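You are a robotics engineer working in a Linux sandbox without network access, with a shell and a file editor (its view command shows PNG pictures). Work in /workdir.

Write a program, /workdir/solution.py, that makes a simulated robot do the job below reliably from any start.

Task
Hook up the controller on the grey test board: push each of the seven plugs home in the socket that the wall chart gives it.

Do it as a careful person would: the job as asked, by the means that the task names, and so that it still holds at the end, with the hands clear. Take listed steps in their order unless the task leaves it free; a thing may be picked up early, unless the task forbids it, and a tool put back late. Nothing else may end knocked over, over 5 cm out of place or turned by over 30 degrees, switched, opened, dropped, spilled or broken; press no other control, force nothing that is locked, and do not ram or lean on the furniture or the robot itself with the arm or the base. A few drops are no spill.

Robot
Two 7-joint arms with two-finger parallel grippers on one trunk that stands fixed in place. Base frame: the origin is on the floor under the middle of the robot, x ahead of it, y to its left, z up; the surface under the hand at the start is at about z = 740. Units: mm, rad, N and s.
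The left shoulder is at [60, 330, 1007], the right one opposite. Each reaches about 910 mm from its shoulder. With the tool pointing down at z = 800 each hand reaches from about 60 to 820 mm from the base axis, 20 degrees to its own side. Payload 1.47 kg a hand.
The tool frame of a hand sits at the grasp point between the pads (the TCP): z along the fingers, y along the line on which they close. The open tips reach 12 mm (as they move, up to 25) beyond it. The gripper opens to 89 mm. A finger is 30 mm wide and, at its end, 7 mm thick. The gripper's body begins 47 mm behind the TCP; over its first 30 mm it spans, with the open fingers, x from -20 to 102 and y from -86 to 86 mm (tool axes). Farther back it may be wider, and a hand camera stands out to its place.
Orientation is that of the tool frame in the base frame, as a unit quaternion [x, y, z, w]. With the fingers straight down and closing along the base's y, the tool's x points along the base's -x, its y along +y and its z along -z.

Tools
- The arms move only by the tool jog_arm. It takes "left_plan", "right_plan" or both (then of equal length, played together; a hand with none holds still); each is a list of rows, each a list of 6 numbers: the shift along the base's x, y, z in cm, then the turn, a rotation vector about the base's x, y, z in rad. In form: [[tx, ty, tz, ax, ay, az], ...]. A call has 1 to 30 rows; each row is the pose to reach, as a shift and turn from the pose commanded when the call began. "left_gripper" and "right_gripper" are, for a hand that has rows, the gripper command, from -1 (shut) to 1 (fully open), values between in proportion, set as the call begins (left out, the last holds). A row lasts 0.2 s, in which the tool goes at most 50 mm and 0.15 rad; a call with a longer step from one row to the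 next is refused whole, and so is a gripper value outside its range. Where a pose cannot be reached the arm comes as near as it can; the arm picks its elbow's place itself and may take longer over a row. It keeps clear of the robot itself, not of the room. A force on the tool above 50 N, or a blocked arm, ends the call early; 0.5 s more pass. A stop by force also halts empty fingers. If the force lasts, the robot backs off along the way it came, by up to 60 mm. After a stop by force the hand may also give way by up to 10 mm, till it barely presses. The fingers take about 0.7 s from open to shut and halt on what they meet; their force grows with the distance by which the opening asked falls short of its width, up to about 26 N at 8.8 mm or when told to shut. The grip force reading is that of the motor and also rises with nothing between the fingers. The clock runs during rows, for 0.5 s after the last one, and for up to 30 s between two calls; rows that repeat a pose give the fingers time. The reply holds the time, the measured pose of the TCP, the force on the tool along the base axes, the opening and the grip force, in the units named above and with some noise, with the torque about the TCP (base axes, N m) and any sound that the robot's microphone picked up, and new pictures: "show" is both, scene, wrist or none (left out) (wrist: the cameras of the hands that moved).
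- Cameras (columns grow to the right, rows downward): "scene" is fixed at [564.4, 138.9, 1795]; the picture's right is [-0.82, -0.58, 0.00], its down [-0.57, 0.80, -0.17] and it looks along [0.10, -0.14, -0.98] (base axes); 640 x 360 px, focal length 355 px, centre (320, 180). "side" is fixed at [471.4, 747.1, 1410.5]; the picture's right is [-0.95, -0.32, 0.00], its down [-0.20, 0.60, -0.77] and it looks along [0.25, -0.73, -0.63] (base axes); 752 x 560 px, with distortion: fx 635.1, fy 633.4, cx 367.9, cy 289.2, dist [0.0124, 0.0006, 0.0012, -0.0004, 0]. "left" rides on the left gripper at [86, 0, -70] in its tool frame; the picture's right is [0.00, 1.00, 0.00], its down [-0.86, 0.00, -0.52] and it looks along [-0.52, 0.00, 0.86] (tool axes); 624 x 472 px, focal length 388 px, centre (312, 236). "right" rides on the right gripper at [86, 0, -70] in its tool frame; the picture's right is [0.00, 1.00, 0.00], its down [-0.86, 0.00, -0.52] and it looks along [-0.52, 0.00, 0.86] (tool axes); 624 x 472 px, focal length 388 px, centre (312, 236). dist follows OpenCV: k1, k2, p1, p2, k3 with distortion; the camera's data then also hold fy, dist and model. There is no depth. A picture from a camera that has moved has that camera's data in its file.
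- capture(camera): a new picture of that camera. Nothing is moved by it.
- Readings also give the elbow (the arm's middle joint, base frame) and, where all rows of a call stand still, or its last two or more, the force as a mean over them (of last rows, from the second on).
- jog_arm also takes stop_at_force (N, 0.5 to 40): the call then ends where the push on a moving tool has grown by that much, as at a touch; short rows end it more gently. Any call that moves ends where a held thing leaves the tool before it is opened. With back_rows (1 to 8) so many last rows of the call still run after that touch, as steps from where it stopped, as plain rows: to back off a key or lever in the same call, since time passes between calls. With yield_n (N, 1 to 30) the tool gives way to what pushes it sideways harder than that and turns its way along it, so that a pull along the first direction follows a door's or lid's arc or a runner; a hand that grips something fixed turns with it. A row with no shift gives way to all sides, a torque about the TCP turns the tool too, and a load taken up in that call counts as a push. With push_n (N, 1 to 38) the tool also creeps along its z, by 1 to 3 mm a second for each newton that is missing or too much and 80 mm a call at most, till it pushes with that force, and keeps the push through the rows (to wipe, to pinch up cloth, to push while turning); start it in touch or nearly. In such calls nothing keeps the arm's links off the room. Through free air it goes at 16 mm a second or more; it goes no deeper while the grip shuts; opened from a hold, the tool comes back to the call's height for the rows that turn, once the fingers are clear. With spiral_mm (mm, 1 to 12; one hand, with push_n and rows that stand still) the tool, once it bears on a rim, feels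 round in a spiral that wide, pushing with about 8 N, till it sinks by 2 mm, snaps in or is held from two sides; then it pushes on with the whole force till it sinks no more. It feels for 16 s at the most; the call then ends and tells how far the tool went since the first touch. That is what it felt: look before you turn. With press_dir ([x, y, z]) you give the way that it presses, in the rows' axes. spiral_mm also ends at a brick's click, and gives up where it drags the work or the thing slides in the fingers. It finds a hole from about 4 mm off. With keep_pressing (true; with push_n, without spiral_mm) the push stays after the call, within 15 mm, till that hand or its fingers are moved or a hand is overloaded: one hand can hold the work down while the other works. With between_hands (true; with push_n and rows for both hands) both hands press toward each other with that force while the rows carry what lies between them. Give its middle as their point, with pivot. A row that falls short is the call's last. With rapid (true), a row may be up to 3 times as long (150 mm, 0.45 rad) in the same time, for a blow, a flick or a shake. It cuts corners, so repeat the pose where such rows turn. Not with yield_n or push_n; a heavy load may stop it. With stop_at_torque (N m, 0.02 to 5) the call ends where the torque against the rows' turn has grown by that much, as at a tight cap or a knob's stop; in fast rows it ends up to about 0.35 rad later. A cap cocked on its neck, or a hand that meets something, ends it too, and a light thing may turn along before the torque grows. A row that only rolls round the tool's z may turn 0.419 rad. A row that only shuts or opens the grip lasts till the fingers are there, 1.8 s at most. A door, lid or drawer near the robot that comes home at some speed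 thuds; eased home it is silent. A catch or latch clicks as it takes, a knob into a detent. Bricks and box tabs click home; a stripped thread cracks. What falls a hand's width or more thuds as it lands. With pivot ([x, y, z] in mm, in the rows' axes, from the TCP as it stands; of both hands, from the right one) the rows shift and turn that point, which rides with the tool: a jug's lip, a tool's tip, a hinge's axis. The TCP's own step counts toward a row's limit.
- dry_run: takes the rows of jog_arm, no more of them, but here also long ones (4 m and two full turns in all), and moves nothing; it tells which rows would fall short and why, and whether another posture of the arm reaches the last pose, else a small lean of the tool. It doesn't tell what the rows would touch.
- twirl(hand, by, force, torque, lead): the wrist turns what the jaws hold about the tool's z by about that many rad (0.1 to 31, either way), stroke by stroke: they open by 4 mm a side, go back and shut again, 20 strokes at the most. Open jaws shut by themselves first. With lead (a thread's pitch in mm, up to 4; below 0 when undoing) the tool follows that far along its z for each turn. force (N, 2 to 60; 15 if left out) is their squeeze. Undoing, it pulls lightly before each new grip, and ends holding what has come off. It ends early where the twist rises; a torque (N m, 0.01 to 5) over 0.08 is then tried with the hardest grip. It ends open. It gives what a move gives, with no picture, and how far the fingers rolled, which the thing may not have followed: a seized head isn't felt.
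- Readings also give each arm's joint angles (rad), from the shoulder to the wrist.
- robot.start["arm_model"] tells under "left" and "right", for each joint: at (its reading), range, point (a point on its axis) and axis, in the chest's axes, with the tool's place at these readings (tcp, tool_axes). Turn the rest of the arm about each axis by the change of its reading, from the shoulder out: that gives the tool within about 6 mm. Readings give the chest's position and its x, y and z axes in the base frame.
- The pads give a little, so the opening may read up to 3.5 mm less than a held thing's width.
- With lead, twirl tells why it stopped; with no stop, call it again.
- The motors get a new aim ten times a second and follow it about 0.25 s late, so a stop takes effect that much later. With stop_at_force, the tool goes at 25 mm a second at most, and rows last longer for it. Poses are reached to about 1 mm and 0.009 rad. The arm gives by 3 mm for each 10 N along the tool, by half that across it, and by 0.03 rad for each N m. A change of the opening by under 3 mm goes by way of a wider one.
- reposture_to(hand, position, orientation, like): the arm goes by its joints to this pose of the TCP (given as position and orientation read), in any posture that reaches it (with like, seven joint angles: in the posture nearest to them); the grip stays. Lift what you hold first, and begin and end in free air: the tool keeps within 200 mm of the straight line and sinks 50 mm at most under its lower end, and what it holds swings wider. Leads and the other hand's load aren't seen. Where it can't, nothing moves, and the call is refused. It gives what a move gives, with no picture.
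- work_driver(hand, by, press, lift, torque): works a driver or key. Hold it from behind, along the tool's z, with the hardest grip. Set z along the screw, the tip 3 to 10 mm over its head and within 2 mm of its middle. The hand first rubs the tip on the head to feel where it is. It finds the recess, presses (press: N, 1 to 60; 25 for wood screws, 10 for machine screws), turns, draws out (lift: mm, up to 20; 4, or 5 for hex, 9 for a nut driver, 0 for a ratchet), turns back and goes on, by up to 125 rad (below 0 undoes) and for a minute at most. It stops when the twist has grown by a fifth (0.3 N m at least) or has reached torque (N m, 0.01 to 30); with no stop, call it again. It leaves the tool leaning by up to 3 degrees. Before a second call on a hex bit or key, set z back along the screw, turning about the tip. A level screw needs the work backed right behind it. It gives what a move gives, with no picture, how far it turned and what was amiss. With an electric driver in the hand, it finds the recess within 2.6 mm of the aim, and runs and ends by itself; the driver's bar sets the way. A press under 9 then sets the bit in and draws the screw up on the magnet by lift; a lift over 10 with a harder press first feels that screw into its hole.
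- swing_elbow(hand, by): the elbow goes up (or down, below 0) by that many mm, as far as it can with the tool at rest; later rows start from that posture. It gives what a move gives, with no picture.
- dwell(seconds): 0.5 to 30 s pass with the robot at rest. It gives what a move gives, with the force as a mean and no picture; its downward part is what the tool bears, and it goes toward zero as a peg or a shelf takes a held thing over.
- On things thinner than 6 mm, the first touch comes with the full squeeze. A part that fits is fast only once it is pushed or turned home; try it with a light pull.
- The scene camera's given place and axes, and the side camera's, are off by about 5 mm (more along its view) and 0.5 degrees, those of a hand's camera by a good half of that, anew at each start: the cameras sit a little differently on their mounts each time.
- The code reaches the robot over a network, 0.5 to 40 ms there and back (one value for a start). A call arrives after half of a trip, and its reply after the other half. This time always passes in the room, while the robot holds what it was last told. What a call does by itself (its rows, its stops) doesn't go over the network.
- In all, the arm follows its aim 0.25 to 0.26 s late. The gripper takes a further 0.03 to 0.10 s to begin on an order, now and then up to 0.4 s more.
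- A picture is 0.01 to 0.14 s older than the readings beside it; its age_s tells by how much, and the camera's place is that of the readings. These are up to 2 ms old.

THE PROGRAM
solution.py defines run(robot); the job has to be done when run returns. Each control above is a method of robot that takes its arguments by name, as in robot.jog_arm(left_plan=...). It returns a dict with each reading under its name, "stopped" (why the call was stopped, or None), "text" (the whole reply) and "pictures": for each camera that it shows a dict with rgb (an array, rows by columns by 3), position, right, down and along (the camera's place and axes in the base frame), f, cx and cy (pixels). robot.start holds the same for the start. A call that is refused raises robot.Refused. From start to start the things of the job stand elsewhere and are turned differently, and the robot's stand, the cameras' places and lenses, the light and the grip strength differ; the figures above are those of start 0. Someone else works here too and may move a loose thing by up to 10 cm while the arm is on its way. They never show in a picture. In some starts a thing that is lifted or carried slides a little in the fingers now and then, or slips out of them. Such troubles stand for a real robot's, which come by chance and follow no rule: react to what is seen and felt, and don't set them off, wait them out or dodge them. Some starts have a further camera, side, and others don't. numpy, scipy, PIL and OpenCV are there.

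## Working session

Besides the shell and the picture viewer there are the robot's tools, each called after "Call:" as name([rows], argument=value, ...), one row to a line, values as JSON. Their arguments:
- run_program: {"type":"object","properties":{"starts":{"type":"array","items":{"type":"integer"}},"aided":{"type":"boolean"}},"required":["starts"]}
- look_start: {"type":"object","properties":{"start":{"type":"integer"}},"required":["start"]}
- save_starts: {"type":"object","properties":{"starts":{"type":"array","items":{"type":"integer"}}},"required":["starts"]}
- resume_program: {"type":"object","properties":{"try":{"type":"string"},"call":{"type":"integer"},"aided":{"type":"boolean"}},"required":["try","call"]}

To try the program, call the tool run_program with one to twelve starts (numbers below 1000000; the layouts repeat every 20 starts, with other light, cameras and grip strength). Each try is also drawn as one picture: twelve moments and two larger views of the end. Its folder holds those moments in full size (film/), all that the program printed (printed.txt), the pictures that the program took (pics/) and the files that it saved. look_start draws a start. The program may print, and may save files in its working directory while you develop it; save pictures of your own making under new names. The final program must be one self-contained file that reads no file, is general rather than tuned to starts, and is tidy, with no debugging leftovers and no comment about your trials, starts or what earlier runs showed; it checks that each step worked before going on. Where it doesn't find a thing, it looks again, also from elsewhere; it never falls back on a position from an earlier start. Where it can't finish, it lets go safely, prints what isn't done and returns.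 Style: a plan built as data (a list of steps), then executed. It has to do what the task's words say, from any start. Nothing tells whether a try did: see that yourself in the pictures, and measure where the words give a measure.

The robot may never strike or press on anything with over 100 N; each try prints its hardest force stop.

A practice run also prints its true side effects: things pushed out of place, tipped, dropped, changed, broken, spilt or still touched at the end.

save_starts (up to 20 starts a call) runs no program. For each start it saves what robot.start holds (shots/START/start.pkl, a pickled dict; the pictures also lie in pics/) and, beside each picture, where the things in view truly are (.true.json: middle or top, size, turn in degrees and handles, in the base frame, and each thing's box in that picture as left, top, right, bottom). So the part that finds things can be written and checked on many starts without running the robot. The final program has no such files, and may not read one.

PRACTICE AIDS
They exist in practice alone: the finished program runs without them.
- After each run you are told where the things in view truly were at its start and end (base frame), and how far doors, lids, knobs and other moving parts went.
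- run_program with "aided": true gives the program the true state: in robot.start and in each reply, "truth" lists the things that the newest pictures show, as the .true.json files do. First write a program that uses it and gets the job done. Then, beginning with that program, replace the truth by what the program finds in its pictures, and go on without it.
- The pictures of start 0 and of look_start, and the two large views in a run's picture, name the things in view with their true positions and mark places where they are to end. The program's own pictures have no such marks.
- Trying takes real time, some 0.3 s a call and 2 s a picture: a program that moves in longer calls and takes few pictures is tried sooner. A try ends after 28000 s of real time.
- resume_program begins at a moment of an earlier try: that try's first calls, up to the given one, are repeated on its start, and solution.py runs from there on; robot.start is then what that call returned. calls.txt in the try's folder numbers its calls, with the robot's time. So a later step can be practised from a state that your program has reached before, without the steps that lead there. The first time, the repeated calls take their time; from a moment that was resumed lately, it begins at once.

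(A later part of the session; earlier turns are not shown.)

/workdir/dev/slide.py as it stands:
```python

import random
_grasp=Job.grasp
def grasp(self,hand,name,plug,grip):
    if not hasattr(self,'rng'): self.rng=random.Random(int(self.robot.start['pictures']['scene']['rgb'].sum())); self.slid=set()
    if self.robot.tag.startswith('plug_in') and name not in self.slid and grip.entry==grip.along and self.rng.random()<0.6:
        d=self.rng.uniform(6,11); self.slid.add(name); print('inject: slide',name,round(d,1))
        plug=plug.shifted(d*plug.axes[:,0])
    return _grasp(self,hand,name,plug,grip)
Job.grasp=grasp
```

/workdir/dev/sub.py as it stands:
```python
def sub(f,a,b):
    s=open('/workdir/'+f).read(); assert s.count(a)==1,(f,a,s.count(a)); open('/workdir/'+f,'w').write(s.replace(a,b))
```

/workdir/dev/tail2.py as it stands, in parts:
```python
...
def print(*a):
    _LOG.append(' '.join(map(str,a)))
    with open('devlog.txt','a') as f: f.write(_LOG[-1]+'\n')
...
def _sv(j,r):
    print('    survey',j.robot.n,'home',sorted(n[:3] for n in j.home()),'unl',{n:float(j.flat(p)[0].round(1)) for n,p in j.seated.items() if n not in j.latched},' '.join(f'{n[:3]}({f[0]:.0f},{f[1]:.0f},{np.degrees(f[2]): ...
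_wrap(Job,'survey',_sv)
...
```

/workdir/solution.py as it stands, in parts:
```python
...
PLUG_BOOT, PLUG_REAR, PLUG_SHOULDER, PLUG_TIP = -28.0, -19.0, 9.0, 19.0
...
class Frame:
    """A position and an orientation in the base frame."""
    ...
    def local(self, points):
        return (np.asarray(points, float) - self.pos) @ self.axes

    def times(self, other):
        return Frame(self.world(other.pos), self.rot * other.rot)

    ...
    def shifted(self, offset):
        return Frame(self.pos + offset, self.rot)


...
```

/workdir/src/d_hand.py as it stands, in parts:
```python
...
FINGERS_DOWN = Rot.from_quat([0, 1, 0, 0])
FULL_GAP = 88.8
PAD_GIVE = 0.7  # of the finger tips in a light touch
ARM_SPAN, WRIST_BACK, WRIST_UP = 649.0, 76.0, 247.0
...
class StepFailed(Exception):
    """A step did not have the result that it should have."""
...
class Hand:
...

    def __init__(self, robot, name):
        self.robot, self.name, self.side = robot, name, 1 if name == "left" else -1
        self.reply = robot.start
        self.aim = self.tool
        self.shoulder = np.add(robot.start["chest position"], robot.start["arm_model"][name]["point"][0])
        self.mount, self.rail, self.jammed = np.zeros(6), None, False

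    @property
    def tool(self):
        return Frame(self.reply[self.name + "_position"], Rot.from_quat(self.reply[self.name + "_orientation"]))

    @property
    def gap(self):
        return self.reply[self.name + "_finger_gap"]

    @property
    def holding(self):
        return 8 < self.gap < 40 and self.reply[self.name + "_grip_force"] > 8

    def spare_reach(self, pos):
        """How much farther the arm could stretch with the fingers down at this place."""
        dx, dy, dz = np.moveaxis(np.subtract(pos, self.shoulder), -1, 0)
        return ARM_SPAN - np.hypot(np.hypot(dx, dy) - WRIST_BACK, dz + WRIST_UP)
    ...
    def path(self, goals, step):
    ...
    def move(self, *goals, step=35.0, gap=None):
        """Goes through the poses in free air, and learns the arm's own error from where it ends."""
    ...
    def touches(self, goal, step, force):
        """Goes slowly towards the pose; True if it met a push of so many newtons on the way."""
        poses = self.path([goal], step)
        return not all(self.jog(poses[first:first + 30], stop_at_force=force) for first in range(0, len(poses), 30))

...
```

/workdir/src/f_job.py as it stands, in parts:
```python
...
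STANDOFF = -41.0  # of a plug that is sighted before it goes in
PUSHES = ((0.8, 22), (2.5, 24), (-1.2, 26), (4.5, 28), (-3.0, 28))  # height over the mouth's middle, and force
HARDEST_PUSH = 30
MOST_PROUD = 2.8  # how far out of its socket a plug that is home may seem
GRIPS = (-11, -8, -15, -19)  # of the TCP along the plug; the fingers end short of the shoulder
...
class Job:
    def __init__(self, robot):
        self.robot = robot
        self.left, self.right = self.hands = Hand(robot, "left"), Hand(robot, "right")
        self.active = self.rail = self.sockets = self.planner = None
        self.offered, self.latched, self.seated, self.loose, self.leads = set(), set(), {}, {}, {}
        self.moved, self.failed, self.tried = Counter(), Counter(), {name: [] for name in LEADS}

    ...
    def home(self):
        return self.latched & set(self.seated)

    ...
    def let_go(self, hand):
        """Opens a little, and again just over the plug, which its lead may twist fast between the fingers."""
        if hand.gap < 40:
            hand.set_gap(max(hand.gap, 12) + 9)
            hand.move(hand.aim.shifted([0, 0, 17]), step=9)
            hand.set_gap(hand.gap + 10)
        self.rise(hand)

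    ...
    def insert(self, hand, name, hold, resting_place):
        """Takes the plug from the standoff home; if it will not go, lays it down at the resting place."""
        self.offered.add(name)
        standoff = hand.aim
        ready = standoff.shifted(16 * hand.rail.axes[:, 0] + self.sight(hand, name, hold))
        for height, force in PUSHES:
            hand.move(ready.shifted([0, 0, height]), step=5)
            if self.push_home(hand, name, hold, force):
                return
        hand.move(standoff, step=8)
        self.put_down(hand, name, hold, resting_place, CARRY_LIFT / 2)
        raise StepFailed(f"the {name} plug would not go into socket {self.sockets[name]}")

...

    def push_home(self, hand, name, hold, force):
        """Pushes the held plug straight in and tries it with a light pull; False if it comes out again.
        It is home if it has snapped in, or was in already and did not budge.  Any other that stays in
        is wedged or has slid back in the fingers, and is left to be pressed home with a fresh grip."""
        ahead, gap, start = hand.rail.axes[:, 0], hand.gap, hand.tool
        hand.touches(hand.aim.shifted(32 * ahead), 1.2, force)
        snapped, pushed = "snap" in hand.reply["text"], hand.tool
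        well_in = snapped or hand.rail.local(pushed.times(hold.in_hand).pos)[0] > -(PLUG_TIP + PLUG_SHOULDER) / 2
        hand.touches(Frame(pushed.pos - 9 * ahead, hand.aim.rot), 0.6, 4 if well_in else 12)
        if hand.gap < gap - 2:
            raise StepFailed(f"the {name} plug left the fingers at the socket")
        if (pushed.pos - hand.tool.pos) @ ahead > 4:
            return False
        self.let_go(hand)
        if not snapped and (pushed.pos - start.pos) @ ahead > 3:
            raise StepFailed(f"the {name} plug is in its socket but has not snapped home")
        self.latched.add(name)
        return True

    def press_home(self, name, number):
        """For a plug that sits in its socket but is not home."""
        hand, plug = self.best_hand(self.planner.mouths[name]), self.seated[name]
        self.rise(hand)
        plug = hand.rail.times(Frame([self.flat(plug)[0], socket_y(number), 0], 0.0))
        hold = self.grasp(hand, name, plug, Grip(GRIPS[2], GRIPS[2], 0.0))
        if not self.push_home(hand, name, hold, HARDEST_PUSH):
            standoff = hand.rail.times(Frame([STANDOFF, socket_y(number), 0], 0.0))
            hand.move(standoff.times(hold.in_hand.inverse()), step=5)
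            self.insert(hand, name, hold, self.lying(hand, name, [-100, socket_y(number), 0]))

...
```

Call:
run_program(starts=[301,302,153,304,316,319], aided=true)

```text
start 301: the program ran to its end; ended at 532 s after 339 calls; force stops 0; side effects: none; picture: runs/025_start301/film.png
truly, at the start (base frame, mm): red lead middle [627.0, 236.0, 749.0]; red lead plug middle [613.0, 215.0, 751.0], turned -79.0 degrees; yellow lead middle [562.0, 210.0, 751.0]; yellow lead plug middle [630.0, 143.0, 751.0], turned -92.0 degrees; green lead middle [521.0, 184.0, 750.0]; green lead plug middle [614.0, 80.0, 750.0], turned -101.0 degrees; purple lead middle [509.0, -96.0, 750.0]; purple lead plug middle [598.0, 31.0, 750.0], turned -78.0 degrees; blue lead middle [539.0, -128.0, 747.0]; blue lead plug middle [582.0, -16.0, 750.0], turned -79.0 degrees; orange lead middle [586.0, -139.0, 752.0]; orange lead plug middle [616.0, -54.0, 750.0], turned -100.0 degrees; black lead middle [664.0, -161.0, 751.0]; black lead plug middle [660.0, -129.0, 750.0], turned -86.0 degrees; lithium cell middle [533.0, -377.0, 775.0], turned -90.0 degrees; lithium cell middle [599.0, -377.0, 775.0], turned -90.0 degrees
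truly, at the end (base frame, mm): red lead middle [652.0, 191.0, 753.0]; red lead plug middle [689.0, 132.0, 765.0], turned -90.0 degrees; yellow lead middle [597.0, 169.0, 755.0]; yellow lead plug middle [687.0, 86.0, 765.0], turned -91.0 degrees; green lead middle [553.0, 212.0, 754.0]; green lead plug middle [688.0, 178.0, 764.0], turned -90.0 degrees; purple lead middle [556.0, -98.0, 754.0]; purple lead plug middle [689.0, -6.0, 765.0], turned -90.0 degrees; blue lead middle [579.0, -145.0, 751.0]; blue lead plug middle [689.0, -98.0, 765.0], turned -90.0 degrees; orange lead middle [636.0, -87.0, 758.0]; orange lead plug middle [689.0, 40.0, 764.0], turned -90.0 degrees; black lead middle [674.0, -111.0, 752.0]; black lead plug middle [689.0, -52.0, 764.0], turned -90.0 degrees; yellow nut driver middle [558.0, 463.0, 809.0], turned -90.0 degrees; lithium cell middle [533.0, -377.0, 775.0], turned -90.0 degrees
All seven plugs are home.

start 302: the program ran to its end; ended at 505 s after 317 calls; force stops 0; side effects: none; picture: runs/025_start302/film.png
truly, at the start (base frame, mm): red lead middle [619.0, 244.0, 750.0]; red lead plug middle [574.0, 222.0, 751.0], turned -87.0 degrees; yellow lead middle [551.0, 226.0, 751.0]; yellow lead plug middle [606.0, 165.0, 751.0], turned -89.0 degrees; green lead middle [508.0, 196.0, 750.0]; green lead plug middle [602.0, 105.0, 750.0], turned -101.0 degrees; purple lead middle [493.0, -99.0, 750.0]; purple lead plug middle [566.0, 27.0, 750.0], turned -81.0 degrees; blue lead middle [564.0, -101.0, 751.0]; blue lead plug middle [624.0, 14.0, 750.0], turned -92.0 degrees; orange lead middle [571.0, -151.0, 752.0]; orange lead plug middle [572.0, -63.0, 750.0], turned -93.0 degrees; black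 lead middle [646.0, -155.0, 752.0]; black lead plug middle [592.0, -128.0, 750.0], turned -84.0 degrees; yellow nut driver middle [558.0, 463.0, 809.0], turned -90.0 degrees; long nut middle [423.0, 508.0, 747.0], turned -90.0 degrees
truly, at the end (base frame, mm): red lead middle [654.0, 204.0, 752.0]; red lead plug middle [688.0, 132.0, 763.0], turned -89.0 degrees; yellow lead middle [598.0, 168.0, 755.0]; yellow lead plug middle [689.0, 86.0, 765.0], turned -90.0 degrees; green lead middle [554.0, 211.0, 754.0]; green lead plug middle [688.0, 178.0, 764.0], turned -90.0 degrees; purple lead middle [556.0, -97.0, 754.0]; purple lead plug middle [689.0, -6.0, 765.0], turned -90.0 degrees; blue lead middle [578.0, -145.0, 750.0]; blue lead plug middle [688.0, -98.0, 764.0], turned -91.0 degrees; orange lead middle [635.0, -87.0, 758.0]; orange lead plug middle [689.0, 40.0, 765.0], turned -90.0 degrees; black lead middle [675.0, -124.0, 755.0]; black lead plug middle [689.0, -51.0, 765.0], turned -90.0 degrees; yellow nut driver middle [558.0, 463.0, 809.0], turned -90.0 degrees; lithium cell middle [533.0, -377.0, 775.0], turned -90.0 degrees
All seven plugs are home.

start 153: the program ran to its end; ended at 547 s after 352 calls; force stops 0; side effects: none; picture: runs/025_start153/film.png
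truly, at the start (base frame, mm): red lead middle [635.0, 236.0, 749.0]; red lead plug middle [640.0, 206.0, 751.0], turned -85.0 degrees; yellow lead middle [565.0, 215.0, 751.0]; yellow lead plug middle [639.0, 152.0, 751.0], turned -95.0 degrees; green lead middle [504.0, 198.0, 750.0]; green lead plug middle [595.0, 103.0, 750.0], turned -105.0 degrees; purple lead middle [510.0, -97.0, 750.0]; purple lead plug middle [602.0, 22.0, 750.0], turned -83.0 degrees; blue lead middle [535.0, -126.0, 747.0]; blue lead plug middle [564.0, -13.0, 750.0], turned -90.0 degrees; orange lead middle [573.0, -156.0, 752.0]; orange lead plug middle [580.0, -71.0, 750.0], turned -87.0 degrees; black lead middle [648.0, -159.0, 751.0]; black lead plug middle [602.0, -132.0, 750.0], turned -82.0 degrees; yellow nut driver middle [558.0, 463.0, 809.0], turned -90.0 degrees; long nut middle [423.0, 508.0, 747.0], turned -90.0 degrees
truly, at the end (base frame, mm): red lead middle [652.0, 191.0, 753.0]; red lead plug middle [689.0, 132.0, 765.0], turned -90.0 degrees; yellow lead middle [598.0, 169.0, 755.0]; yellow lead plug middle [689.0, 86.0, 765.0], turned -90.0 degrees; green lead middle [554.0, 211.0, 754.0]; green lead plug middle [689.0, 178.0, 764.0], turned -90.0 degrees; purple lead middle [555.0, -98.0, 753.0]; purple lead plug middle [689.0, -6.0, 765.0], turned -90.0 degrees; blue lead middle [578.0, -150.0, 750.0]; blue lead plug middle [689.0, -98.0, 765.0], turned -90.0 degrees; orange lead middle [635.0, -85.0, 759.0]; orange lead plug middle [689.0, 40.0, 765.0], turned -90.0 degrees; black lead middle [675.0, -120.0, 755.0]; black lead plug middle [689.0, -51.0, 764.0], turned -90.0 degrees; yellow nut driver middle [558.0, 463.0, 809.0], turned -90.0 degrees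; lithium cell middle [533.0, -377.0, 775.0], turned -90.0 degrees
All seven plugs are home.

start 304: the program ran to its end; ended at 525 s after 334 calls; force stops 0; side effects: none; picture: runs/025_start304/film.png
truly, at the start (base frame, mm): red lead middle [626.0, 218.0, 749.0]; red lead plug middle [605.0, 177.0, 751.0], turned -83.0 degrees; yellow lead middle [543.0, 212.0, 751.0]; yellow lead plug middle [579.0, 136.0, 751.0], turned -91.0 degrees; green lead middle [488.0, 194.0, 749.0]; green lead plug middle [555.0, 97.0, 750.0], turned -93.0 degrees; purple lead middle [517.0, -93.0, 750.0]; purple lead plug middle [609.0, 37.0, 750.0], turned -76.0 degrees; blue lead middle [555.0, -124.0, 747.0]; blue lead plug middle [626.0, -29.0, 750.0], turned -88.0 degrees; orange lead middle [571.0, -152.0, 753.0]; orange lead plug middle [569.0, -64.0, 750.0], turned -91.0 degrees; black lead middle [654.0, -139.0, 751.0]; black lead plug middle [627.0, -97.0, 750.0], turned -93.0 degrees; lithium cell middle [533.0, -377.0, 775.0], turned -90.0 degrees; lithium cell middle [599.0, -377.0, 775.0], turned -90.0 degrees
truly, at the end (base frame, mm): red lead middle [652.0, 195.0, 752.0]; red lead plug middle [688.0, 132.0, 764.0], turned -90.0 degrees; yellow lead middle [598.0, 168.0, 754.0]; yellow lead plug middle [689.0, 86.0, 765.0], turned -90.0 degrees; green lead middle [553.0, 212.0, 754.0]; green lead plug middle [688.0, 178.0, 764.0], turned -90.0 degrees; purple lead middle [555.0, -97.0, 753.0]; purple lead plug middle [688.0, -6.0, 764.0], turned -90.0 degrees; blue lead middle [579.0, -144.0, 750.0]; blue lead plug middle [689.0, -98.0, 764.0], turned -90.0 degrees; orange lead middle [638.0, -86.0, 758.0]; orange lead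 plug middle [689.0, 40.0, 765.0], turned -90.0 degrees; black lead middle [673.0, -116.0, 752.0]; black lead plug middle [688.0, -51.0, 764.0], turned -91.0 degrees; yellow nut driver middle [558.0, 463.0, 809.0], turned -90.0 degrees; lithium cell middle [533.0, -377.0, 775.0], turned -90.0 degrees
All seven plugs are home.

start 316: the program ran to its end; ended at 628 s after 382 calls; force stops 0; side effects: none; picture: runs/025_start316/film.png
truly, at the start (base frame, mm): red lead middle [622.0, 269.0, 749.0]; red lead plug middle [584.0, 229.0, 751.0], turned -87.0 degrees; yellow lead middle [551.0, 260.0, 751.0]; yellow lead plug middle [602.0, 183.0, 751.0], turned -96.0 degrees; green lead middle [515.0, 237.0, 750.0]; green lead plug middle [608.0, 139.0, 750.0], turned -97.0 degrees; purple lead middle [525.0, -41.0, 750.0]; purple lead plug middle [626.0, 77.0, 750.0], turned -90.0 degrees; blue lead middle [533.0, -82.0, 748.0]; blue lead plug middle [565.0, 27.0, 750.0], turned -81.0 degrees; orange lead middle [589.0, -86.0, 752.0]; orange lead plug middle [623.0, 3.0, 750.0], turned -96.0 degrees; black lead middle [647.0, -106.0, 752.0]; black lead plug middle [600.0, -86.0, 750.0], turned -87.0 degrees; yellow nut driver middle [558.0, 513.0, 809.0], turned -90.0 degrees; lithium cell middle [533.0, -327.0, 775.0], turned -90.0 degrees
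truly, at the end (base frame, mm): red lead middle [653.0, 249.0, 754.0]; red lead plug middle [689.0, 182.0, 765.0], turned -89.0 degrees; yellow lead middle [598.0, 218.0, 753.0]; yellow lead plug middle [689.0, 136.0, 764.0], turned -90.0 degrees; green lead middle [553.0, 262.0, 755.0]; green lead plug middle [689.0, 228.0, 765.0], turned -90.0 degrees; purple lead middle [554.0, -49.0, 752.0]; purple lead plug middle [688.0, 44.0, 764.0], turned -90.0 degrees; blue lead middle [578.0, -95.0, 750.0]; blue lead plug middle [689.0, -48.0, 764.0], turned -90.0 degrees; orange lead middle [637.0, -37.0, 755.0]; orange lead plug middle [688.0, 90.0, 764.0], turned -90.0 degrees; black lead middle [675.0, -70.0, 756.0]; black lead plug middle [689.0, -2.0, 765.0], turned -90.0 degrees; lithium cell middle [533.0, -327.0, 775.0], turned -90.0 degrees; lithium cell middle [533.0, -391.0, 775.0], turned -90.0 degrees
All seven plugs are home.

start 319: the program ran to its end; ended at 544 s after 355 calls; force stops 0; side effects: none; picture: runs/025_start319/film.png
truly, at the start (base frame, mm): red lead middle [626.0, 190.0, 749.0]; red lead plug middle [608.0, 173.0, 751.0], turned -87.0 degrees; yellow lead middle [550.0, 169.0, 751.0]; yellow lead plug middle [600.0, 96.0, 751.0], turned -91.0 degrees; green lead middle [492.0, 138.0, 750.0]; green lead plug middle [554.0, 22.0, 750.0], turned -103.0 degrees; purple lead middle [513.0, -146.0, 750.0]; purple lead plug middle [606.0, -23.0, 750.0], turned -82.0 degrees; blue lead middle [545.0, -179.0, 747.0]; blue lead plug middle [602.0, -75.0, 750.0], turned -82.0 degrees; orange lead middle [593.0, -188.0, 752.0]; orange lead plug middle [639.0, -109.0, 750.0], turned -97.0 degrees; black lead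 middle [656.0, -195.0, 751.0]; black lead plug middle [632.0, -157.0, 750.0], turned -88.0 degrees; lithium cell middle [533.0, -427.0, 775.0], turned -90.0 degrees; yellow nut driver middle [558.0, 413.0, 809.0], turned -90.0 degrees
truly, at the end (base frame, mm): red lead middle [653.0, 139.0, 753.0]; red lead plug middle [689.0, 82.0, 765.0], turned -90.0 degrees; yellow lead middle [598.0, 120.0, 755.0]; yellow lead plug middle [689.0, 36.0, 765.0], turned -90.0 degrees; green lead middle [553.0, 163.0, 754.0]; green lead plug middle [689.0, 128.0, 764.0], turned -90.0 degrees; purple lead middle [555.0, -148.0, 755.0]; purple lead plug middle [689.0, -56.0, 765.0], turned -90.0 degrees; blue lead middle [579.0, -194.0, 751.0]; blue lead plug middle [689.0, -148.0, 764.0], turned -90.0 degrees; orange lead middle [636.0, -135.0, 760.0]; orange lead plug middle [689.0, -10.0, 765.0], turned -90.0 degrees; black lead middle [674.0, -162.0, 753.0]; black lead plug middle [689.0, -102.0, 764.0], turned -90.0 degrees; yellow nut driver middle [558.0, 413.0, 809.0], turned -90.0 degrees; lithium cell middle [533.0, -427.0, 775.0], turned -90.0 degrees
All seven plugs are home.
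```

```bash
cd /workdir && grep -h "    cal" runs/025_*/devlog.txt | awk '{printf "%s ", $0; if (NR%4==0) print ""}' | sed 's/    cal//g'; for s in 301 302 304; do echo == $s; grep -E "inject|push|press_home$|press_home:|has not|heard|STOP|seat |held|unl \{'" runs/025_start$s/devlog.txt | grep -v PLAN | cut -c1-130; done
```

```text
 False [697.96  40.91 763.93] 0.9  True [697.95  40.93 764.  ] 0.93  False [698.54  41.1  764.05] 0.89  True [698.54  41.16 763.8 ] 0.89 
 False [697.92  39.61 764.64] 0.88  True [697.92  39.42 763.7 ] 0.89  False [697.43  40.25 763.58] 0.89  True [697.42  40.16 764.1 ] 0.89 
 False [697.24  40.25 762.96] 0.91  True [697.19  40.49 764.  ] 0.9  False [697.58  41.21 764.69] 0.89  True [697.58  41.38 763.9 ] 0.85 
 False [698.54  40.57 763.65] 0.9  True [698.54  40.59 763.8 ] 0.9  False [699.26  40.66 764.99] 0.9  True [699.28  40.86 764.1 ] 0.88 
 False [697.41  90.27 763.81] 0.9  True [697.4   90.26 763.7 ] 0.9  False [697.18  90.5  765.51] 0.89  True [697.23  90.86 763.91] 0.92 
 False [697.52  -9.9  763.92] 0.91  True [697.51  -9.92 763.8 ] 0.9  False [697.14  -9.61 764.7 ] 0.9  True [697.11  -9.45 763.9 ] 0.91 
== 301
    held 61 right gap 14.1 in_hand [-11.68   0.    21.08] tipz 2.0
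    held 81 left gap 22.2 in_hand [-10.7    0.    21.66] tipz 3.1
    held 97 left gap 22.1 in_hand [-11.15   0.    20.57] tipz 2.1
    push 107 True [16.8  0.1 -0.6] snap  | [16.3 -0.2 -1. ]  
inject: slide yellow 6.5
    held 117 left gap 22.1 in_hand [-11.1    0.    20.57] tipz 2.1
    push 127 True [20.9  0.6 -0.5] snap  | [20.8  0.6 -0.5]  
inject: slide green 7.3
    held 137 left gap 14.1 in_hand [-11.3    0.    22.75] tipz 3.3
    push 147 Left [21.8  1.2  0.4]   | [21.5  1.3  0.2]  
plug_in: the green plug is in its socket but has not snapped home
    survey 153 home ['red', 'yel'] unl {'green': -11.3} bla(-37,-170,3) blu(-116,-57,10) ora(-82,-95,-10) pur(-100,-10,13)
153 t=231.7 press_home:green:1
    held 157 left gap 14.1 in_hand [-15.08   0.    19.33] tipz 13.8
    push 163 True [12.   0.1 -4.5] snap  | [11.7  0.1 -4.7]  
    held 173 left gap 14.1 in_hand [-10.73   0.    22.04] tipz 2.5
    held 189 left gap 14.0 in_hand [-10.49   0.    22.06] tipz 2.6
inject: slide black 9.0
    held 209 right gap 17.3 in_hand [-10.91   0.    22.33] tipz 3.2
    push 219 Left [22.   0.5  0. ]   | [21.8  0.4 -0.1]  
plug_in: the black plug is in its socket but has not snapped home
    survey 225 home ['gre', 'red', 'yel'] unl {'black': -13.7} blu(-117,-56,11) ora(-125,-113,-0) pur(-123,-1,11)
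225 t=345.2 press_home:black:6
    held 229 right gap 17.2 in_hand [-15.31   0.    19.94] tipz 14.9
    push 235 True [14.5  0.6 -5.5] snap  | [14.2  0.5 -5.6]  
inject: slide orange 10.6
    held 249 left gap 14.1 in_hand [-10.56   0.    22.  ] tipz 2.5
    push 255 False [21.2  0.7  0.2]   | [13.3  0.8 -0.2]  nostop
    push 262 Left [20.4  1.5 -1.5]   | [20.4  1.5 -1.5]  
plug_in: the orange plug is in its socket but has not snapped home
    survey 268 home ['bla', 'gre', 'red', 'yel'] unl {'orange': -13.0} blu(-115,-57,10) pur(-122,-2,11)
268 t=420.4 press_home:orange:4
    held 272 left gap 14.1 in_hand [-15.09   0.    19.79] tipz 14.2
    push 278 True [13.3  0.1 -4.9] snap  | [13.2  0.1 -4.9]  
inject: slide blue 6.5
    held 292 right gap 14.1 in_hand [-11.64   0.    21.76] tipz 2.7
    push 302 True [22.  -0.2  0. ] snap  | [21.8 -0.2 -0.1]  
inject: slide purple 6.2
    held 312 right gap 14.0 in_hand [-10.85   0.    22.04] tipz 2.9
    push 322 True [15.6  0.4  0.4] snap  | [15.4  0.3  0.4]  
    seat orange -10.2
    seat blue -9.2
    seat purple -9.5
    seat red -9.8
    seat black -10.8
    seat yellow -10.8
    seat green -10.8
== 302
    held 61 right gap 13.8 in_hand [-11.19   0.    22.03] tipz 2.7
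    held 81 left gap 22.0 in_hand [-11.48   0.    20.9 ] tipz 2.7
inject: slide red 8.8
    held 97 left gap 22.1 in_hand [-11.22   0.    20.31] tipz 2.1
    push 107 Left [21.7 -0.6  0.3]   | [21.5 -0.4  0.1]  
plug_in: the red plug is in its socket but has not snapped home
    survey 110 home [] unl {'red': -12.6} bla(-107,-169,6) blu(-75,-28,-2) gre(-149,49,-17) ora(-126,-104,-4) pur(-133,-14,9) yel(
110 t=164.2 press_home:red:2
    held 114 left gap 22.1 in_hand [-15.35   0.    17.84] tipz 12.6
    push 120 True [13.7 -0.5 -6. ] snap  | [13.6 -0.4 -6. ]  
    held 130 left gap 21.9 in_hand [-10.84   0.    21.  ] tipz 2.8
    push 140 True [15.7 -0.6  0. ] snap  | [15.3 -0.6 -0.3]  
inject: slide green 8.8
    held 150 left gap 13.9 in_hand [-11.05   0.    22.01] tipz 2.8
    push 160 Left [21.  -0.6  1. ]   | [20.8 -0.4  0.8]  
plug_in: the green plug is in its socket but has not snapped home
    survey 166 home ['red', 'yel'] unl {'green': -12.9} bla(-107,-169,6) blu(-75,-28,-1) ora(-126,-104,-3) pur(-133,-14,9)
166 t=260.7 press_home:green:1
    held 170 left gap 14.2 in_hand [-14.96   0.    19.44] tipz 14.2
    push 176 True [13.2  0.  -6.3] snap  | [12.9 -0.1 -6.5]  
    held 186 left gap 14.1 in_hand [-10.69   0.    22.84] tipz 3.7
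    held 206 right gap 16.8 in_hand [-11.52   0.    21.72] tipz 2.4
    push 216 True [15.  -0.4  0.4] snap  | [14.7 -0.4  0.2]  
    held 230 left gap 14.3 in_hand [-10.57   0.    21.55] tipz 2.3
    push 240 True [15.7 -0.4  0.3] snap  | [15.5 -0.4  0.1]  
inject: slide blue 10.1
    held 254 right gap 14.1 in_hand [-11.13   0.    22.47] tipz 3.2
    push 264 Left [21.4 -0.6 -0.4]   | [21.  -0.6 -0.5]  
plug_in: the blue plug is in its socket but has not snapped home
    survey 270 home ['bla', 'gre', 'ora', 'red', 'yel'] unl {'blue': -13.8} pur(-132,-13,9)
270 t=429.9 press_home:blue:7
    held 274 right gap 14.0 in_hand [-14.74   0.    18.36] tipz 13.1
    push 280 True [14.   0.3 -5.7] snap  | [13.8  0.2 -5.8]  
    held 290 right gap 14.0 in_hand [-11.38   0.    21.67] tipz 2.4
    push 300 True [15.8 -0.5 -0.1] snap  | [15.5 -0.5 -0.3]  
    seat red -11.8
    seat purple -9.2
    seat green -11.0
    seat black -10.0
    seat yellow -9.7
    seat orange -9.0
    seat blue -10.5
== 304
inject: slide red 8.5
    held 65 left gap 21.9 in_hand [-10.94   0.    21.38] tipz 3.0
    push 75 Left [20.6 -0.9  0.6]   | [20.3 -0.8  0.4]  
plug_in: the red plug is in its socket but has not snapped home
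    survey 78 home [] unl {'red': -14.6} bla(-72,-137,-4) blu(-73,-69,-1) gre(-144,57,-2) ora(-131,-105,-3) pur(-90,-4,13) yel(-11
78 t=112.5 press_home:red:2
    held 82 left gap 21.9 in_hand [-15.27   0.    18.13] tipz 12.7
    push 88 True [14.3 -0.5 -4.5] snap  | [14.  -0.4 -4.6]  
    held 98 left gap 22.0 in_hand [-10.37   0.    20.6 ] tipz 2.2
    push 109 True [14.5 -0.2  0.2] snap  | [14.3 -0.2  0. ]  
inject: slide green 6.4
    held 119 left gap 14.1 in_hand [-11.24   0.    22.2 ] tipz 2.8
    push 129 Left [20.3 -0.7  0.7]   | [20.2 -0.7  0.8]  
plug_in: the green plug is in its socket but has not snapped home
    survey 135 home ['red', 'yel'] unl {'green': -12.3} bla(-72,-137,-4) blu(-73,-70,1) ora(-130,-104,-1) pur(-90,-4,13)
135 t=208.4 press_home:green:1
    held 139 left gap 13.7 in_hand [-14.41   0.    19.9 ] tipz 14.5
    push 145 True [10.9  0.5 -5.4] snap  | [10.7  0.5 -5.5]  
    held 155 left gap 13.7 in_hand [-11.45   0.    22.6 ] tipz 3.2
    held 171 left gap 14.0 in_hand [-10.93   0.    21.4 ] tipz 2.0
inject: slide black 6.0
    held 191 right gap 16.7 in_hand [-11.44   0.    22.25] tipz 3.1
    push 201 Left [19.7  0.2 -0.2]   | [19.6  0.1 -0.4]  
plug_in: the black plug is in its socket but has not snapped home
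    survey 207 home ['gre', 'red', 'yel'] unl {'black': -11.7} blu(-122,-62,9) ora(-129,-105,-3) pur(-123,1,12)
207 t=321.3 press_home:black:6
    held 211 right gap 17.5 in_hand [-15.41   0.    19.8 ] tipz 14.7
    push 217 True [10.8  0.1 -4.8] snap  | [10.5  0.  -4.9]  
    held 231 left gap 13.9 in_hand [-11.1   0.   22. ] tipz 2.6
    push 241 True [15.2  0.6  0.5] snap  | [14.9  0.6  0.3]  
inject: slide blue 8.5
    held 255 right gap 14.1 in_hand [-10.75   0.    22.1 ] tipz 3.0
    push 265 Left [19.  -0.1 -1. ]   | [18.2 -0.4 -1.1]  
plug_in: the blue plug is in its socket but has not snapped home
    survey 271 home ['bla', 'gre', 'ora', 'red', 'yel'] unl {'blue': -14.5} pur(-123,1,13)
271 t=424.9 press_home:blue:7
    held 275 right gap 14.2 in_hand [-15.32   0.    18.03] tipz 13.0
    push 281 True [13.3 -0.5 -4.3] snap  | [13.  -0.6 -4.4]  
inject: slide purple 8.8
    held 291 right gap 14.2 in_hand [-11.2    0.    21.72] tipz 2.6
    push 301 Left [19.8 -0.2  1. ]   | [18.9 -0.1  0.7]  
plug_in: the purple plug is in its socket but has not snapped home
    survey 307 home ['bla', 'blu', 'gre', 'ora', 'red', 'yel'] unl {'purple': -16.5} 
307 t=483.6 press_home:purple:5
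    held 311 right gap 14.1 in_hand [-14.64   0.    18.44] tipz 13.4
    push 317 True [14.7  0.1 -3.4] snap  | [14.4  0.  -3.4]  
    seat blue -10.0
    seat yellow -10.0
    seat green -11.0
    seat orange -9.0
    seat red -11.2
    seat black -11.5
    seat purple -10.5
```

```bash
cd /workdir && cat dev/showlog.py; python dev/showlog.py runs/025_start302 110 122 | cut -c1-260; python dev/showlog.py runs/025_start302 166 177 | cut -c1-260;  python dev/showlog.py runs/025_start302 133 138 | cut -c1-260
```

```text
import sys,pickle,numpy as np
from scipy.spatial.transform import Rotation as R
np.set_printoptions(precision=2,suppress=True,linewidth=220)
L=pickle.load(open(sys.argv[1]+'/log.pkl','rb'))
a,b=int(sys.argv[2]),int(sys.argv[3])
for n,tag,k,kw,r in L:
    if not a<=n<=b: continue
    h='left' if ('left_plan' in kw or kw.get('hand')=='left' or kw.get('camera')=='left') else 'right'
    if k=='capture':
        print(n,'capture',h,[(t['name'],t.get('middle'),t.get('turn')) for t in r.get('truth',[]) or [] if 'plug' in t['name'] and t['name'].split()[0] in tag]); continue
    if h+'_position' not in r: print(n,k); continue
    q=R.from_quat(r[h+'_orientation'])*R.from_quat([0,1,0,0]).inv()
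    pl=kw.get(h+'_plan')
    print(n,k[:3],h[0],r['time_s'],np.array(r[h+'_position']),'rot',np.degrees(q.as_rotvec()),'F',r[h+'_wrist_force'],'T',r[h+'_ft_torque'],'gap',r[h+'_finger_gap'],r[h+'_grip_force'],'|',len(pl) if pl else '',np.array(pl[-1][:3])*10 if pl else '',{a:(round(b,2) if isinstance(b,float) else b) for a,b in kw.items() if not a.endswith('plan') and k=='jog_arm'},(r.get('stopped') or '')[:30],r.get('heard',''))
110 capture left []
111 jog l 169.7 [669.9 132.8 867.7] rot [ 0.11 -0.11 -0.11] F [-0.7, 0.2, 0.2] T [0.03, -0.01, -0.03] gap 30.8 0.0 | 7 [ 105.05   91.03 -151.88] {'left_gripper': -0.3}  
112 jog l 171.1 [669.6 131.5 817.7] rot [0.11 0.   0.  ] F [-0.8, -0.5, -0.1] T [-0.02, 0.03, 0.02] gap 30.8 0.0 | 4 [ -0.09  -0.11 -50.78] {}  
113 jog l 174.0 [669.5 132.6 781.9] rot [0.11 0.   0.  ] F [0.8, -0.4, 0.7] T [-0.01, 0.0, -0.01] gap 30.8 0.1 | 12 [  0.03   0.41 -35.23] {'stop_at_force': 4}  
114 jog l 175.4 [669.3 132.6 781.8] rot [-0.34 -0.11  0.  ] F [0.1, 0.2, 1.2] T [-0.03, 0.0, 0.02] gap 22.1 21.7 | 3 [0. 0. 0.] {'left_gripper': -1.0}  
115 jog l 180.8 [683.  132.1 775.8] rot [0.   2.64 0.  ] F [-1.5, 0.8, 2.5] T [-0.06, 0.15, 0.03] gap 22.1 22.1 | 27 [32.   -0.04  0.  ] {'stop_at_force': 30} stopped in row 24 (left hand): snap
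116 jog l 182.7 [682.9 132.2 775.8] rot [0.   2.52 0.  ] F [-0.2, -1.1, 0.9] T [0.08, 0.07, 0.02] gap 22.1 21.9 | 19 [-9.   -0.4  -6.32] {'stop_at_force': 4} stopped in row 7 (left hand):  
117 jog l 184.0 [683.7 132.5 774.7] rot [0.   2.52 0.  ] F [-0.7, 0.9, 0.0] T [0.01, 0.02, -0.01] gap 31.1 0.1 | 3 [0. 0. 0.] {'left_gripper': -0.3}  
118 jog l 185.2 [683.6 132.  791.6] rot [0.   2.52 0.  ] F [0.4, -0.4, 0.2] T [-0.01, 0.01, 0.01] gap 30.6 0.1 | 3 [ 0.  0. 17.] {}  
119 jog l 186.5 [683.7 132.  791.7] rot [0.   2.52 0.  ] F [-0.8, -0.1, 0.4] T [0.01, -0.03, 0.03] gap 41.4 0.0 | 3 [0. 0. 0.] {'left_gripper': -0.09}  
120 jog l 188.1 [682.9 133.  886.4] rot [0.11 0.92 0.  ] F [0.6, -0.1, -0.2] T [0.0, -0.03, 0.02] gap 41.4 0.1 | 5 [ 0.    0.   94.07] {}  
121 jog l 190.0 [ 565.5   41.7 1017.2] rot [-0.23  0.46  0.  ] F [-0.5, 0.4, -0.1] T [0.02, 0.0, -0.01] gap 88.9 0.0 | 7 [-117.43  -91.04  132.  ] {'left_gripper': 1.0}  
122 dwe r 191.0 [ 499.9 -339.6 1019.8] rot [ 0.   -0.23  0.23] F [-0.2, -0.2, 0.3] T [0.0, 0.0, 0.0] gap 88.6 0.1 |   {}  
166 capture left []
167 jog l 264.9 [669.4 179.1 869. ] rot [ 0.23  0.34 -0.11] F [0.4, -0.1, 0.2] T [0.01, -0.02, -0.02] gap 22.8 0.0 | 8 [ 104.83  137.03 -151.  ] {'left_gripper': -0.48}  
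168 jog l 266.2 [669.9 178.4 817.9] rot [-0.23 -0.11 -0.11] F [0.3, 1.2, 0.2] T [0.03, -0.03, 0.03] gap 22.8 0.1 | 4 [  0.04  -0.23 -50.87] {}  
169 jog l 269.2 [669.6 178.3 783.4] rot [-0.23 -0.23  0.  ] F [-0.4, 0.3, -0.1] T [0.03, 0.02, 0.02] gap 22.8 0.0 | 12 [ -0.16   0.05 -34.88] {'stop_at_force': 4}  
170 jog l 270.5 [669.5 178.2 783.4] rot [ 0.23 -0.11  0.  ] F [-0.4, -0.3, -0.6] T [0.02, 0.01, 0.04] gap 14.2 22.0 | 3 [0. 0. 0.] {'left_gripper': -1.0}  
171 jog l 276.1 [682.7 178.2 777.1] rot [0.23 2.64 0.  ] F [-3.0, 0.2, 2.1] T [-0.03, 0.13, 0.01] gap 14.2 22.7 | 27 [32.   -0.04  0.  ] {'stop_at_force': 30} stopped in row 25 (left hand): snap
172 jog l 278.3 [682.4 178.1 776.9] rot [0.23 2.18 0.11] F [1.2, 0.8, 0.6] T [0.01, 0.09, 0.03] gap 14.2 21.6 | 19 [-9.  -0.3 -6.1] {'stop_at_force': 4} stopped in row 8 (left hand):  
173 jog l 279.6 [683.1 178.2 776.4] rot [0.23 2.18 0.11] F [-0.4, -0.3, 0.1] T [-0.02, 0.0, 0.0] gap 23.1 0.0 | 3 [0. 0. 0.] {'left_gripper': -0.48}  
174 jog l 280.8 [682.7 178.2 793.3] rot [0.23 2.18 0.11] F [0.5, 0.5, -0.1] T [-0.01, -0.01, 0.01] gap 23.1 0.0 | 3 [ 0.  0. 17.] {}  
175 jog l 282.1 [682.7 178.2 793.3] rot [0.23 2.18 0.11] F [-0.1, -0.3, -0.2] T [0.01, -0.02, -0.02] gap 33.1 0.0 | 3 [0. 0. 0.] {'left_gripper': -0.25}  
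176 jog l 283.6 [683.3 177.7 886.4] rot [0.34 1.03 0.11] F [-0.5, -0.3, 0.0] T [-0.01, 0.04, 0.05] gap 33.1 0.1 | 5 [ 0.    0.   92.74] {}  
177 jog l 285.8 [ 565.8   41.7 1018.4] rot [-0.11  0.46 -0.11] F [-0.5, -0.5, 0.2] T [0.0, 0.0, -0.03] gap 88.8 0.1 | 8 [-117.23 -136.57  132.  ] {'left_gripper': 1.0}  
133 capture left [('yellow lead plug', None, None)]
134 jog l 209.1 [661.7  86.7 785.8] rot [ 0.23  0.11 -0.23] F [-0.6, -0.3, 0.3] T [-0.02, -0.01, 0.0] gap 21.9 21.7 | 5 [15.73 -0.25  0.8 ] {}  
135 jog l 214.0 [677.4  86.1 785.8] rot [ 0.23  0.57 -0.23] F [-0.3, 0.5, 0.1] T [0.0, 0.01, -0.03] gap 21.9 21.8 | 27 [32.   -0.04  0.  ] {'stop_at_force': 22} stopped in row 22 (left hand): snap
136 jog l 215.7 [677.   86.1 785.5] rot [0.11 0.   0.  ] F [-0.8, -0.2, -0.2] T [-0.03, -0.03, 0.0] gap 21.9 22.0 | 16 [-9.   -0.47 -0.05] {'stop_at_force': 4} stopped in row 6 (left hand):  
137 jog l 217.0 [677.1  86.9 785.5] rot [0.11 0.   0.  ] F [0.2, -0.2, -1.3] T [-0.02, 0.03, 0.03] gap 31.1 0.1 | 3 [0. 0. 0.] {'left_gripper': -0.3}  
138 jog l 218.1 [677.2  86.7 802.9] rot [0.11 0.   0.  ] F [-0.3, -0.3, -0.9] T [-0.02, -0.02, 0.0] gap 31.1 0.0 | 3 [ 0.  0. 17.] {}  
```

```bash
cd /workdir && python dev/showlog.py runs/015_start7171 97 106 | cut -c1-230; python dev/showlog.py runs/014_start159 80 86 | cut -c1-230; grep -n -A12 "seat yellow -13" runs/014_start159/devlog.txt | cut -c1-140; python - <<'EOF'
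import pickle,glob,numpy as np
xs=[]
for f in glob.glob('runs/01[3-8]_*/log.pkl'):
    for n,tag,k,kw,r in pickle.load(open(f,'rb')):
        if r.get('heard')=='snap':
            h='left' if 'left_plan' in kw else 'right'
            xs.append((r[h+'_position'][0]-698,r[h+'_grip_force'],kw.get('stop_at_force')))
xs=np.array(xs,float); print(len(xs)); print(np.histogram(xs[:,0],np.arange(-28,-12,1))); print(np.percentile(xs[:,1],[0,5,50,95,100]))
EOF
```

```text
97 jog l 163.2 [532.9 140.1 772.2] rot [  0.12   0.   -25.41] F [0.4, -0.7, -1.4] T [0.02, 0.0, 0.0] gap 31.4 0.0 | 12 [  0.16   0.43 -34.63] {'stop_at_force': 4}  
98 jog l 164.5 [533.  140.1 772.2] rot [  0.12   0.   -25.41] F [0.1, 0.0, -0.2] T [0.03, 0.03, -0.01] gap 22.5 27.2 | 3 [0. 0. 0.] {'left_gripper': -1.0}  
99 jog l 168.4 [646.1  87.  785.1] rot [ 0.46 -0.23 -0.34] F [0.1, -0.1, 0.6] T [-0.01, 0.02, 0.0] gap 22.5 27.0 | 17 [113.59 -53.58  13.37] {}  
100 capture left [('yellow lead plug', None, None)]
101 jog l 170.2 [661.3  87.2 786.3] rot [ 0.46 -0.23 -0.34] F [-0.2, 0.7, -0.4] T [-0.01, -0.01, 0.0] gap 22.5 27.3 | 5 [15.33  0.61  0.8 ] {}  
102 jog l 174.6 [675.8  86.2 785.5] rot [ 0.46  0.11 -0.34] F [3.1, -1.7, -1.4] T [0.02, 0.01, -0.04] gap 22.2 26.5 | 27 [32.    0.01  0.  ] {'stop_at_force': 22} stopped in row 19 (left hand): 
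103 jog l 176.5 [675.6  86.3 785.3] rot [ 0.46 -0.11 -0.46] F [0.7, -0.2, -3.1] T [0.06, 0.03, -0.02] gap 22.2 27.4 | 16 [-9.   -0.79 -0.59] {'stop_at_force': 10} stopped in row 7 (left hand):  
104 jog l 179.8 [678.1  86.  786. ] rot [ 0.57  1.38 -0.34] F [-2.9, 0.2, -0.6] T [0.06, 0.2, -0.01] gap 22.2 26.6 | 27 [32.    0.01  0.  ] {'stop_at_force': 30} stopped in row 14 (left hand): snap
105 jog l 181.7 [677.4  86.1 785.5] rot [ 0.46  0.34 -0.11] F [-0.1, -1.0, -0.8] T [0.03, 0.08, -0.04] gap 22.2 26.9 | 16 [-9.   -0.96 -0.07] {'stop_at_force': 4} stopped in row 7 (left hand):  
106 jog l 183.0 [677.5  86.1 786.6] rot [ 0.46  0.34 -0.11] F [0.0, 0.3, 0.9] T [0.01, -0.03, -0.02] gap 31.2 0.0 | 3 [0. 0. 0.] {'left_gripper': -0.3}  
80 jog l 133.5 [554.9 100.7 805.8] rot [  0.11   0.11 -13.33] F [-0.3, -0.5, -0.6] T [0.0, -0.02, 0.02] gap 30.3 0.0 | 5 [  0.15   0.24 -63.95] {}  
81 jog l 136.4 [553.7 101.1 770.9] rot [  0.11   0.11 -13.33] F [0.1, -0.1, -0.8] T [-0.01, 0.01, 0.02] gap 30.3 0.1 | 12 [ -0.73   0.24 -34.59] {'stop_at_force': 4}  
82 jog l 137.8 [553.7 101.1 770.6] rot [  0.11   0.11 -13.33] F [0.4, -0.2, 0.4] T [0.0, 0.04, -0.01] gap 22.1 27.9 | 3 [0. 0. 0.] {'left_gripper': -1.0}  
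83 jog l 141.7 [647.9  36.8 782.9] rot [-0.11  0.   -0.46] F [-0.2, -0.6, 0.0] T [-0.01, 0.0, 0.01] gap 22.1 28.3 | 17 [ 93.64 -65.63  11.75] {}  
84 capture left [('yellow lead plug', None, None)]
85 jog l 143.4 [663.3  36.2 782.9] rot [-0.11  0.   -0.46] F [-0.4, -1.2, -0.9] T [-0.03, 0.03, 0.04] gap 22.1 27.3 | 5 [15.91  0.62  0.8 ] {}  
86 jog l 147.5 [676.6  36.2 784.2] rot [-0.11  0.11 -0.46] F [1.4, -1.6, 0.7] T [-0.06, -0.07, -0.06] gap 22.1 28.0 | 27 [32.   -0.01  0.  ] {'stop_at_force': 22} stopped in row 18 (left hand): 
69:    seat yellow -13.0
70-    seat blue -9.5
71-    seat red -9.7
72-    seat orange -9.2
73-    seat purple -9.5
74-    seat black -10.0
75-    seat green -10.7
76-    survey 210 home ['bla', 'blu', 'gre', 'ora', 'pur', 'red'] unl {'yellow': -14.2} 
77-    PLAN press_home:yellow:3 inspect:None
78-210 t=353.3 press_home:yellow:3
79-    held 218 left gap 21.9 in_hand [-16.45   0.    18.5 ] tipz 13.3
80-    push 222 True [ 2.7  0.1 -0.6] snap  | [ 2.2  0.  -1.4]  
81-    survey 224 home ['bla', 'blu', 'gre', 'ora', 'pur', 'red', 'yel'] unl {} 
336
(array([  1,   0,   0,   0,   0,   2,  18,  87, 145,  66,   8,   6,   3,
         0,   0]), array([-28, -27, -26, -25, -24, -23, -22, -21, -20, -19, -18, -17, -16,
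       -15, -14, -13]))
[19.6   20.8   27.8   28.325 28.7  ]
```

```bash
cd /workdir && cat > /tmp/e5.py <<'EOF'
import sys
sys.path.insert(0,'dev')
from sub import sub
f='src/f_job.py'
s=open(f).read()
a=s.index('    def push_home(self'); b=s.index('    def press_home(self')
new='''    def push_home(self, hand, name, hold, force):
        """Pushes the held plug straight in and tries it with a light pull; False if it comes out again.
        One that stays in without a snap is wedged, and one whose socket stopped the fingers has slid
        back in them: these are left to be pressed home with a fresh grip."""
        ahead, gap = hand.rail.axes[:, 0], hand.gap
        hand.touches(hand.aim.shifted(32 * ahead), 1.2, force)
        pushed = hand.tool
        if "snap" in hand.reply["text"]:
            self.snapped.add(name)
        nose = hand.rail.local(pushed.times(hold.in_hand).pos)[0] + PLUG_TIP
        hand.touches(Frame(pushed.pos - 9 * ahead, hand.aim.rot), 0.6, 4 if name in self.snapped or nose > 5 else 12)
        if hand.gap < gap - 2:
            raise StepFailed(f"the {name} plug left the fingers at the socket")
        if (pushed.pos - hand.tool.pos) @ ahead > 4:
            self.snapped.discard(name)
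            return False
        self.let_go(hand)
        if name not in self.snapped or hand.rail.local(pushed.pos)[0] > -FINGER_WIDTH / 2 - 1.2:
            raise StepFailed(f"the {name} plug is in its socket but not home yet")
        self.fast.add(name)
        return True

'''
s=s[:a]+new+s[b:]
s=s.replace('self.latched','self.fast')
open(f,'w').write(s)
sub(f,'''PUSHES = ((0.8, 22), (2.5, 24), (-1.2, 26), (4.5, 28), (-3.0, 28))  # height over the mouth's middle, and force
HARDEST_PUSH = 30
''','''PUSH_HEIGHTS = (0.8, 2.5, -1.2, 4.5, -3.0)  # over the mouth's middle, in the order they are tried
PUSH_FORCE = 22.0
''')
sub(f,'''        for height, force in PUSHES:
            hand.move(ready.shifted([0, 0, height]), step=5)
            if self.push_home(hand, name, hold, force):''','''        for height in PUSH_HEIGHTS:
            hand.move(ready.shifted([0, 0, height]), step=5)
            if self.push_home(hand, name, hold, PUSH_FORCE):''')
sub(f,'''        self.offered.add(name)
''','''        self.offered.add(name)
        self.snapped.discard(name)
''')
sub(f,'''        if not self.push_home(hand, name, hold, HARDEST_PUSH):''','''        if not self.push_home(hand, name, hold, max(PUSH_FORCE, hand.grip_force) + max(self.failed[name] - 2, 0)):''')
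sub(f,'''"""For a plug that sits in its socket but is not home."""''','''"""For a plug that sits in its socket but is not home: pushes about as hard as the grip bears."""''')
sub(f,'''        self.offered, self.fast, self.seated, self.loose, self.leads = set(), set(), {}, {}, {}
''','''        self.offered, self.snapped, self.fast = set(), set(), set()
        self.seated, self.loose, self.leads = {}, {}, {}
''')
sub('src/d_hand.py','''    @property
    def holding(self):
        return 8 < self.gap < 40 and self.reply[self.name + "_grip_force"] > 8
''','''    @property
    def grip_force(self):
        return self.reply[self.name + "_grip_force"]

    @property
    def holding(self):
        return 8 < self.gap < 40 and self.grip_force > 8
''')
sub('src/d_hand.py','FULL_GAP = 88.8\n','FULL_GAP, FINGER_WIDTH = 88.8, 30.0\n')
t=open('dev/tail2.py').read().replace('j.latched','j.fast'); open('dev/tail2.py','w').write(t)
EOF
python /tmp/e5.py && cat src/*.py dev/tail2.py dev/slide.py > solution.py && python -m py_compile solution.py && awk 'length>120' src/*.py; grep -n "fast\b\|snapped" src/f_job.py
```

```text
27:        self.offered, self.snapped, self.fast = set(), set(), set()
154:        return self.fast & set(self.seated)
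175:            if name not in self.fast or top.shows_socket(self.sockets[name]):
178:                    self.fast.discard(name)
283:        """Opens a little, and again just over the plug, which its lead may twist fast between the fingers."""
316:        self.snapped.discard(name)
345:            self.snapped.add(name)
347:        hand.touches(Frame(pushed.pos - 9 * ahead, hand.aim.rot), 0.6, 4 if name in self.snapped or nose > 5 else 12)
351:            self.snapped.discard(name)
354:        if name not in self.snapped or hand.rail.local(pushed.pos)[0] > -FINGER_WIDTH / 2 - 1.2:
356:        self.fast.add(name)
382:                        self.fast.remove(name)
```

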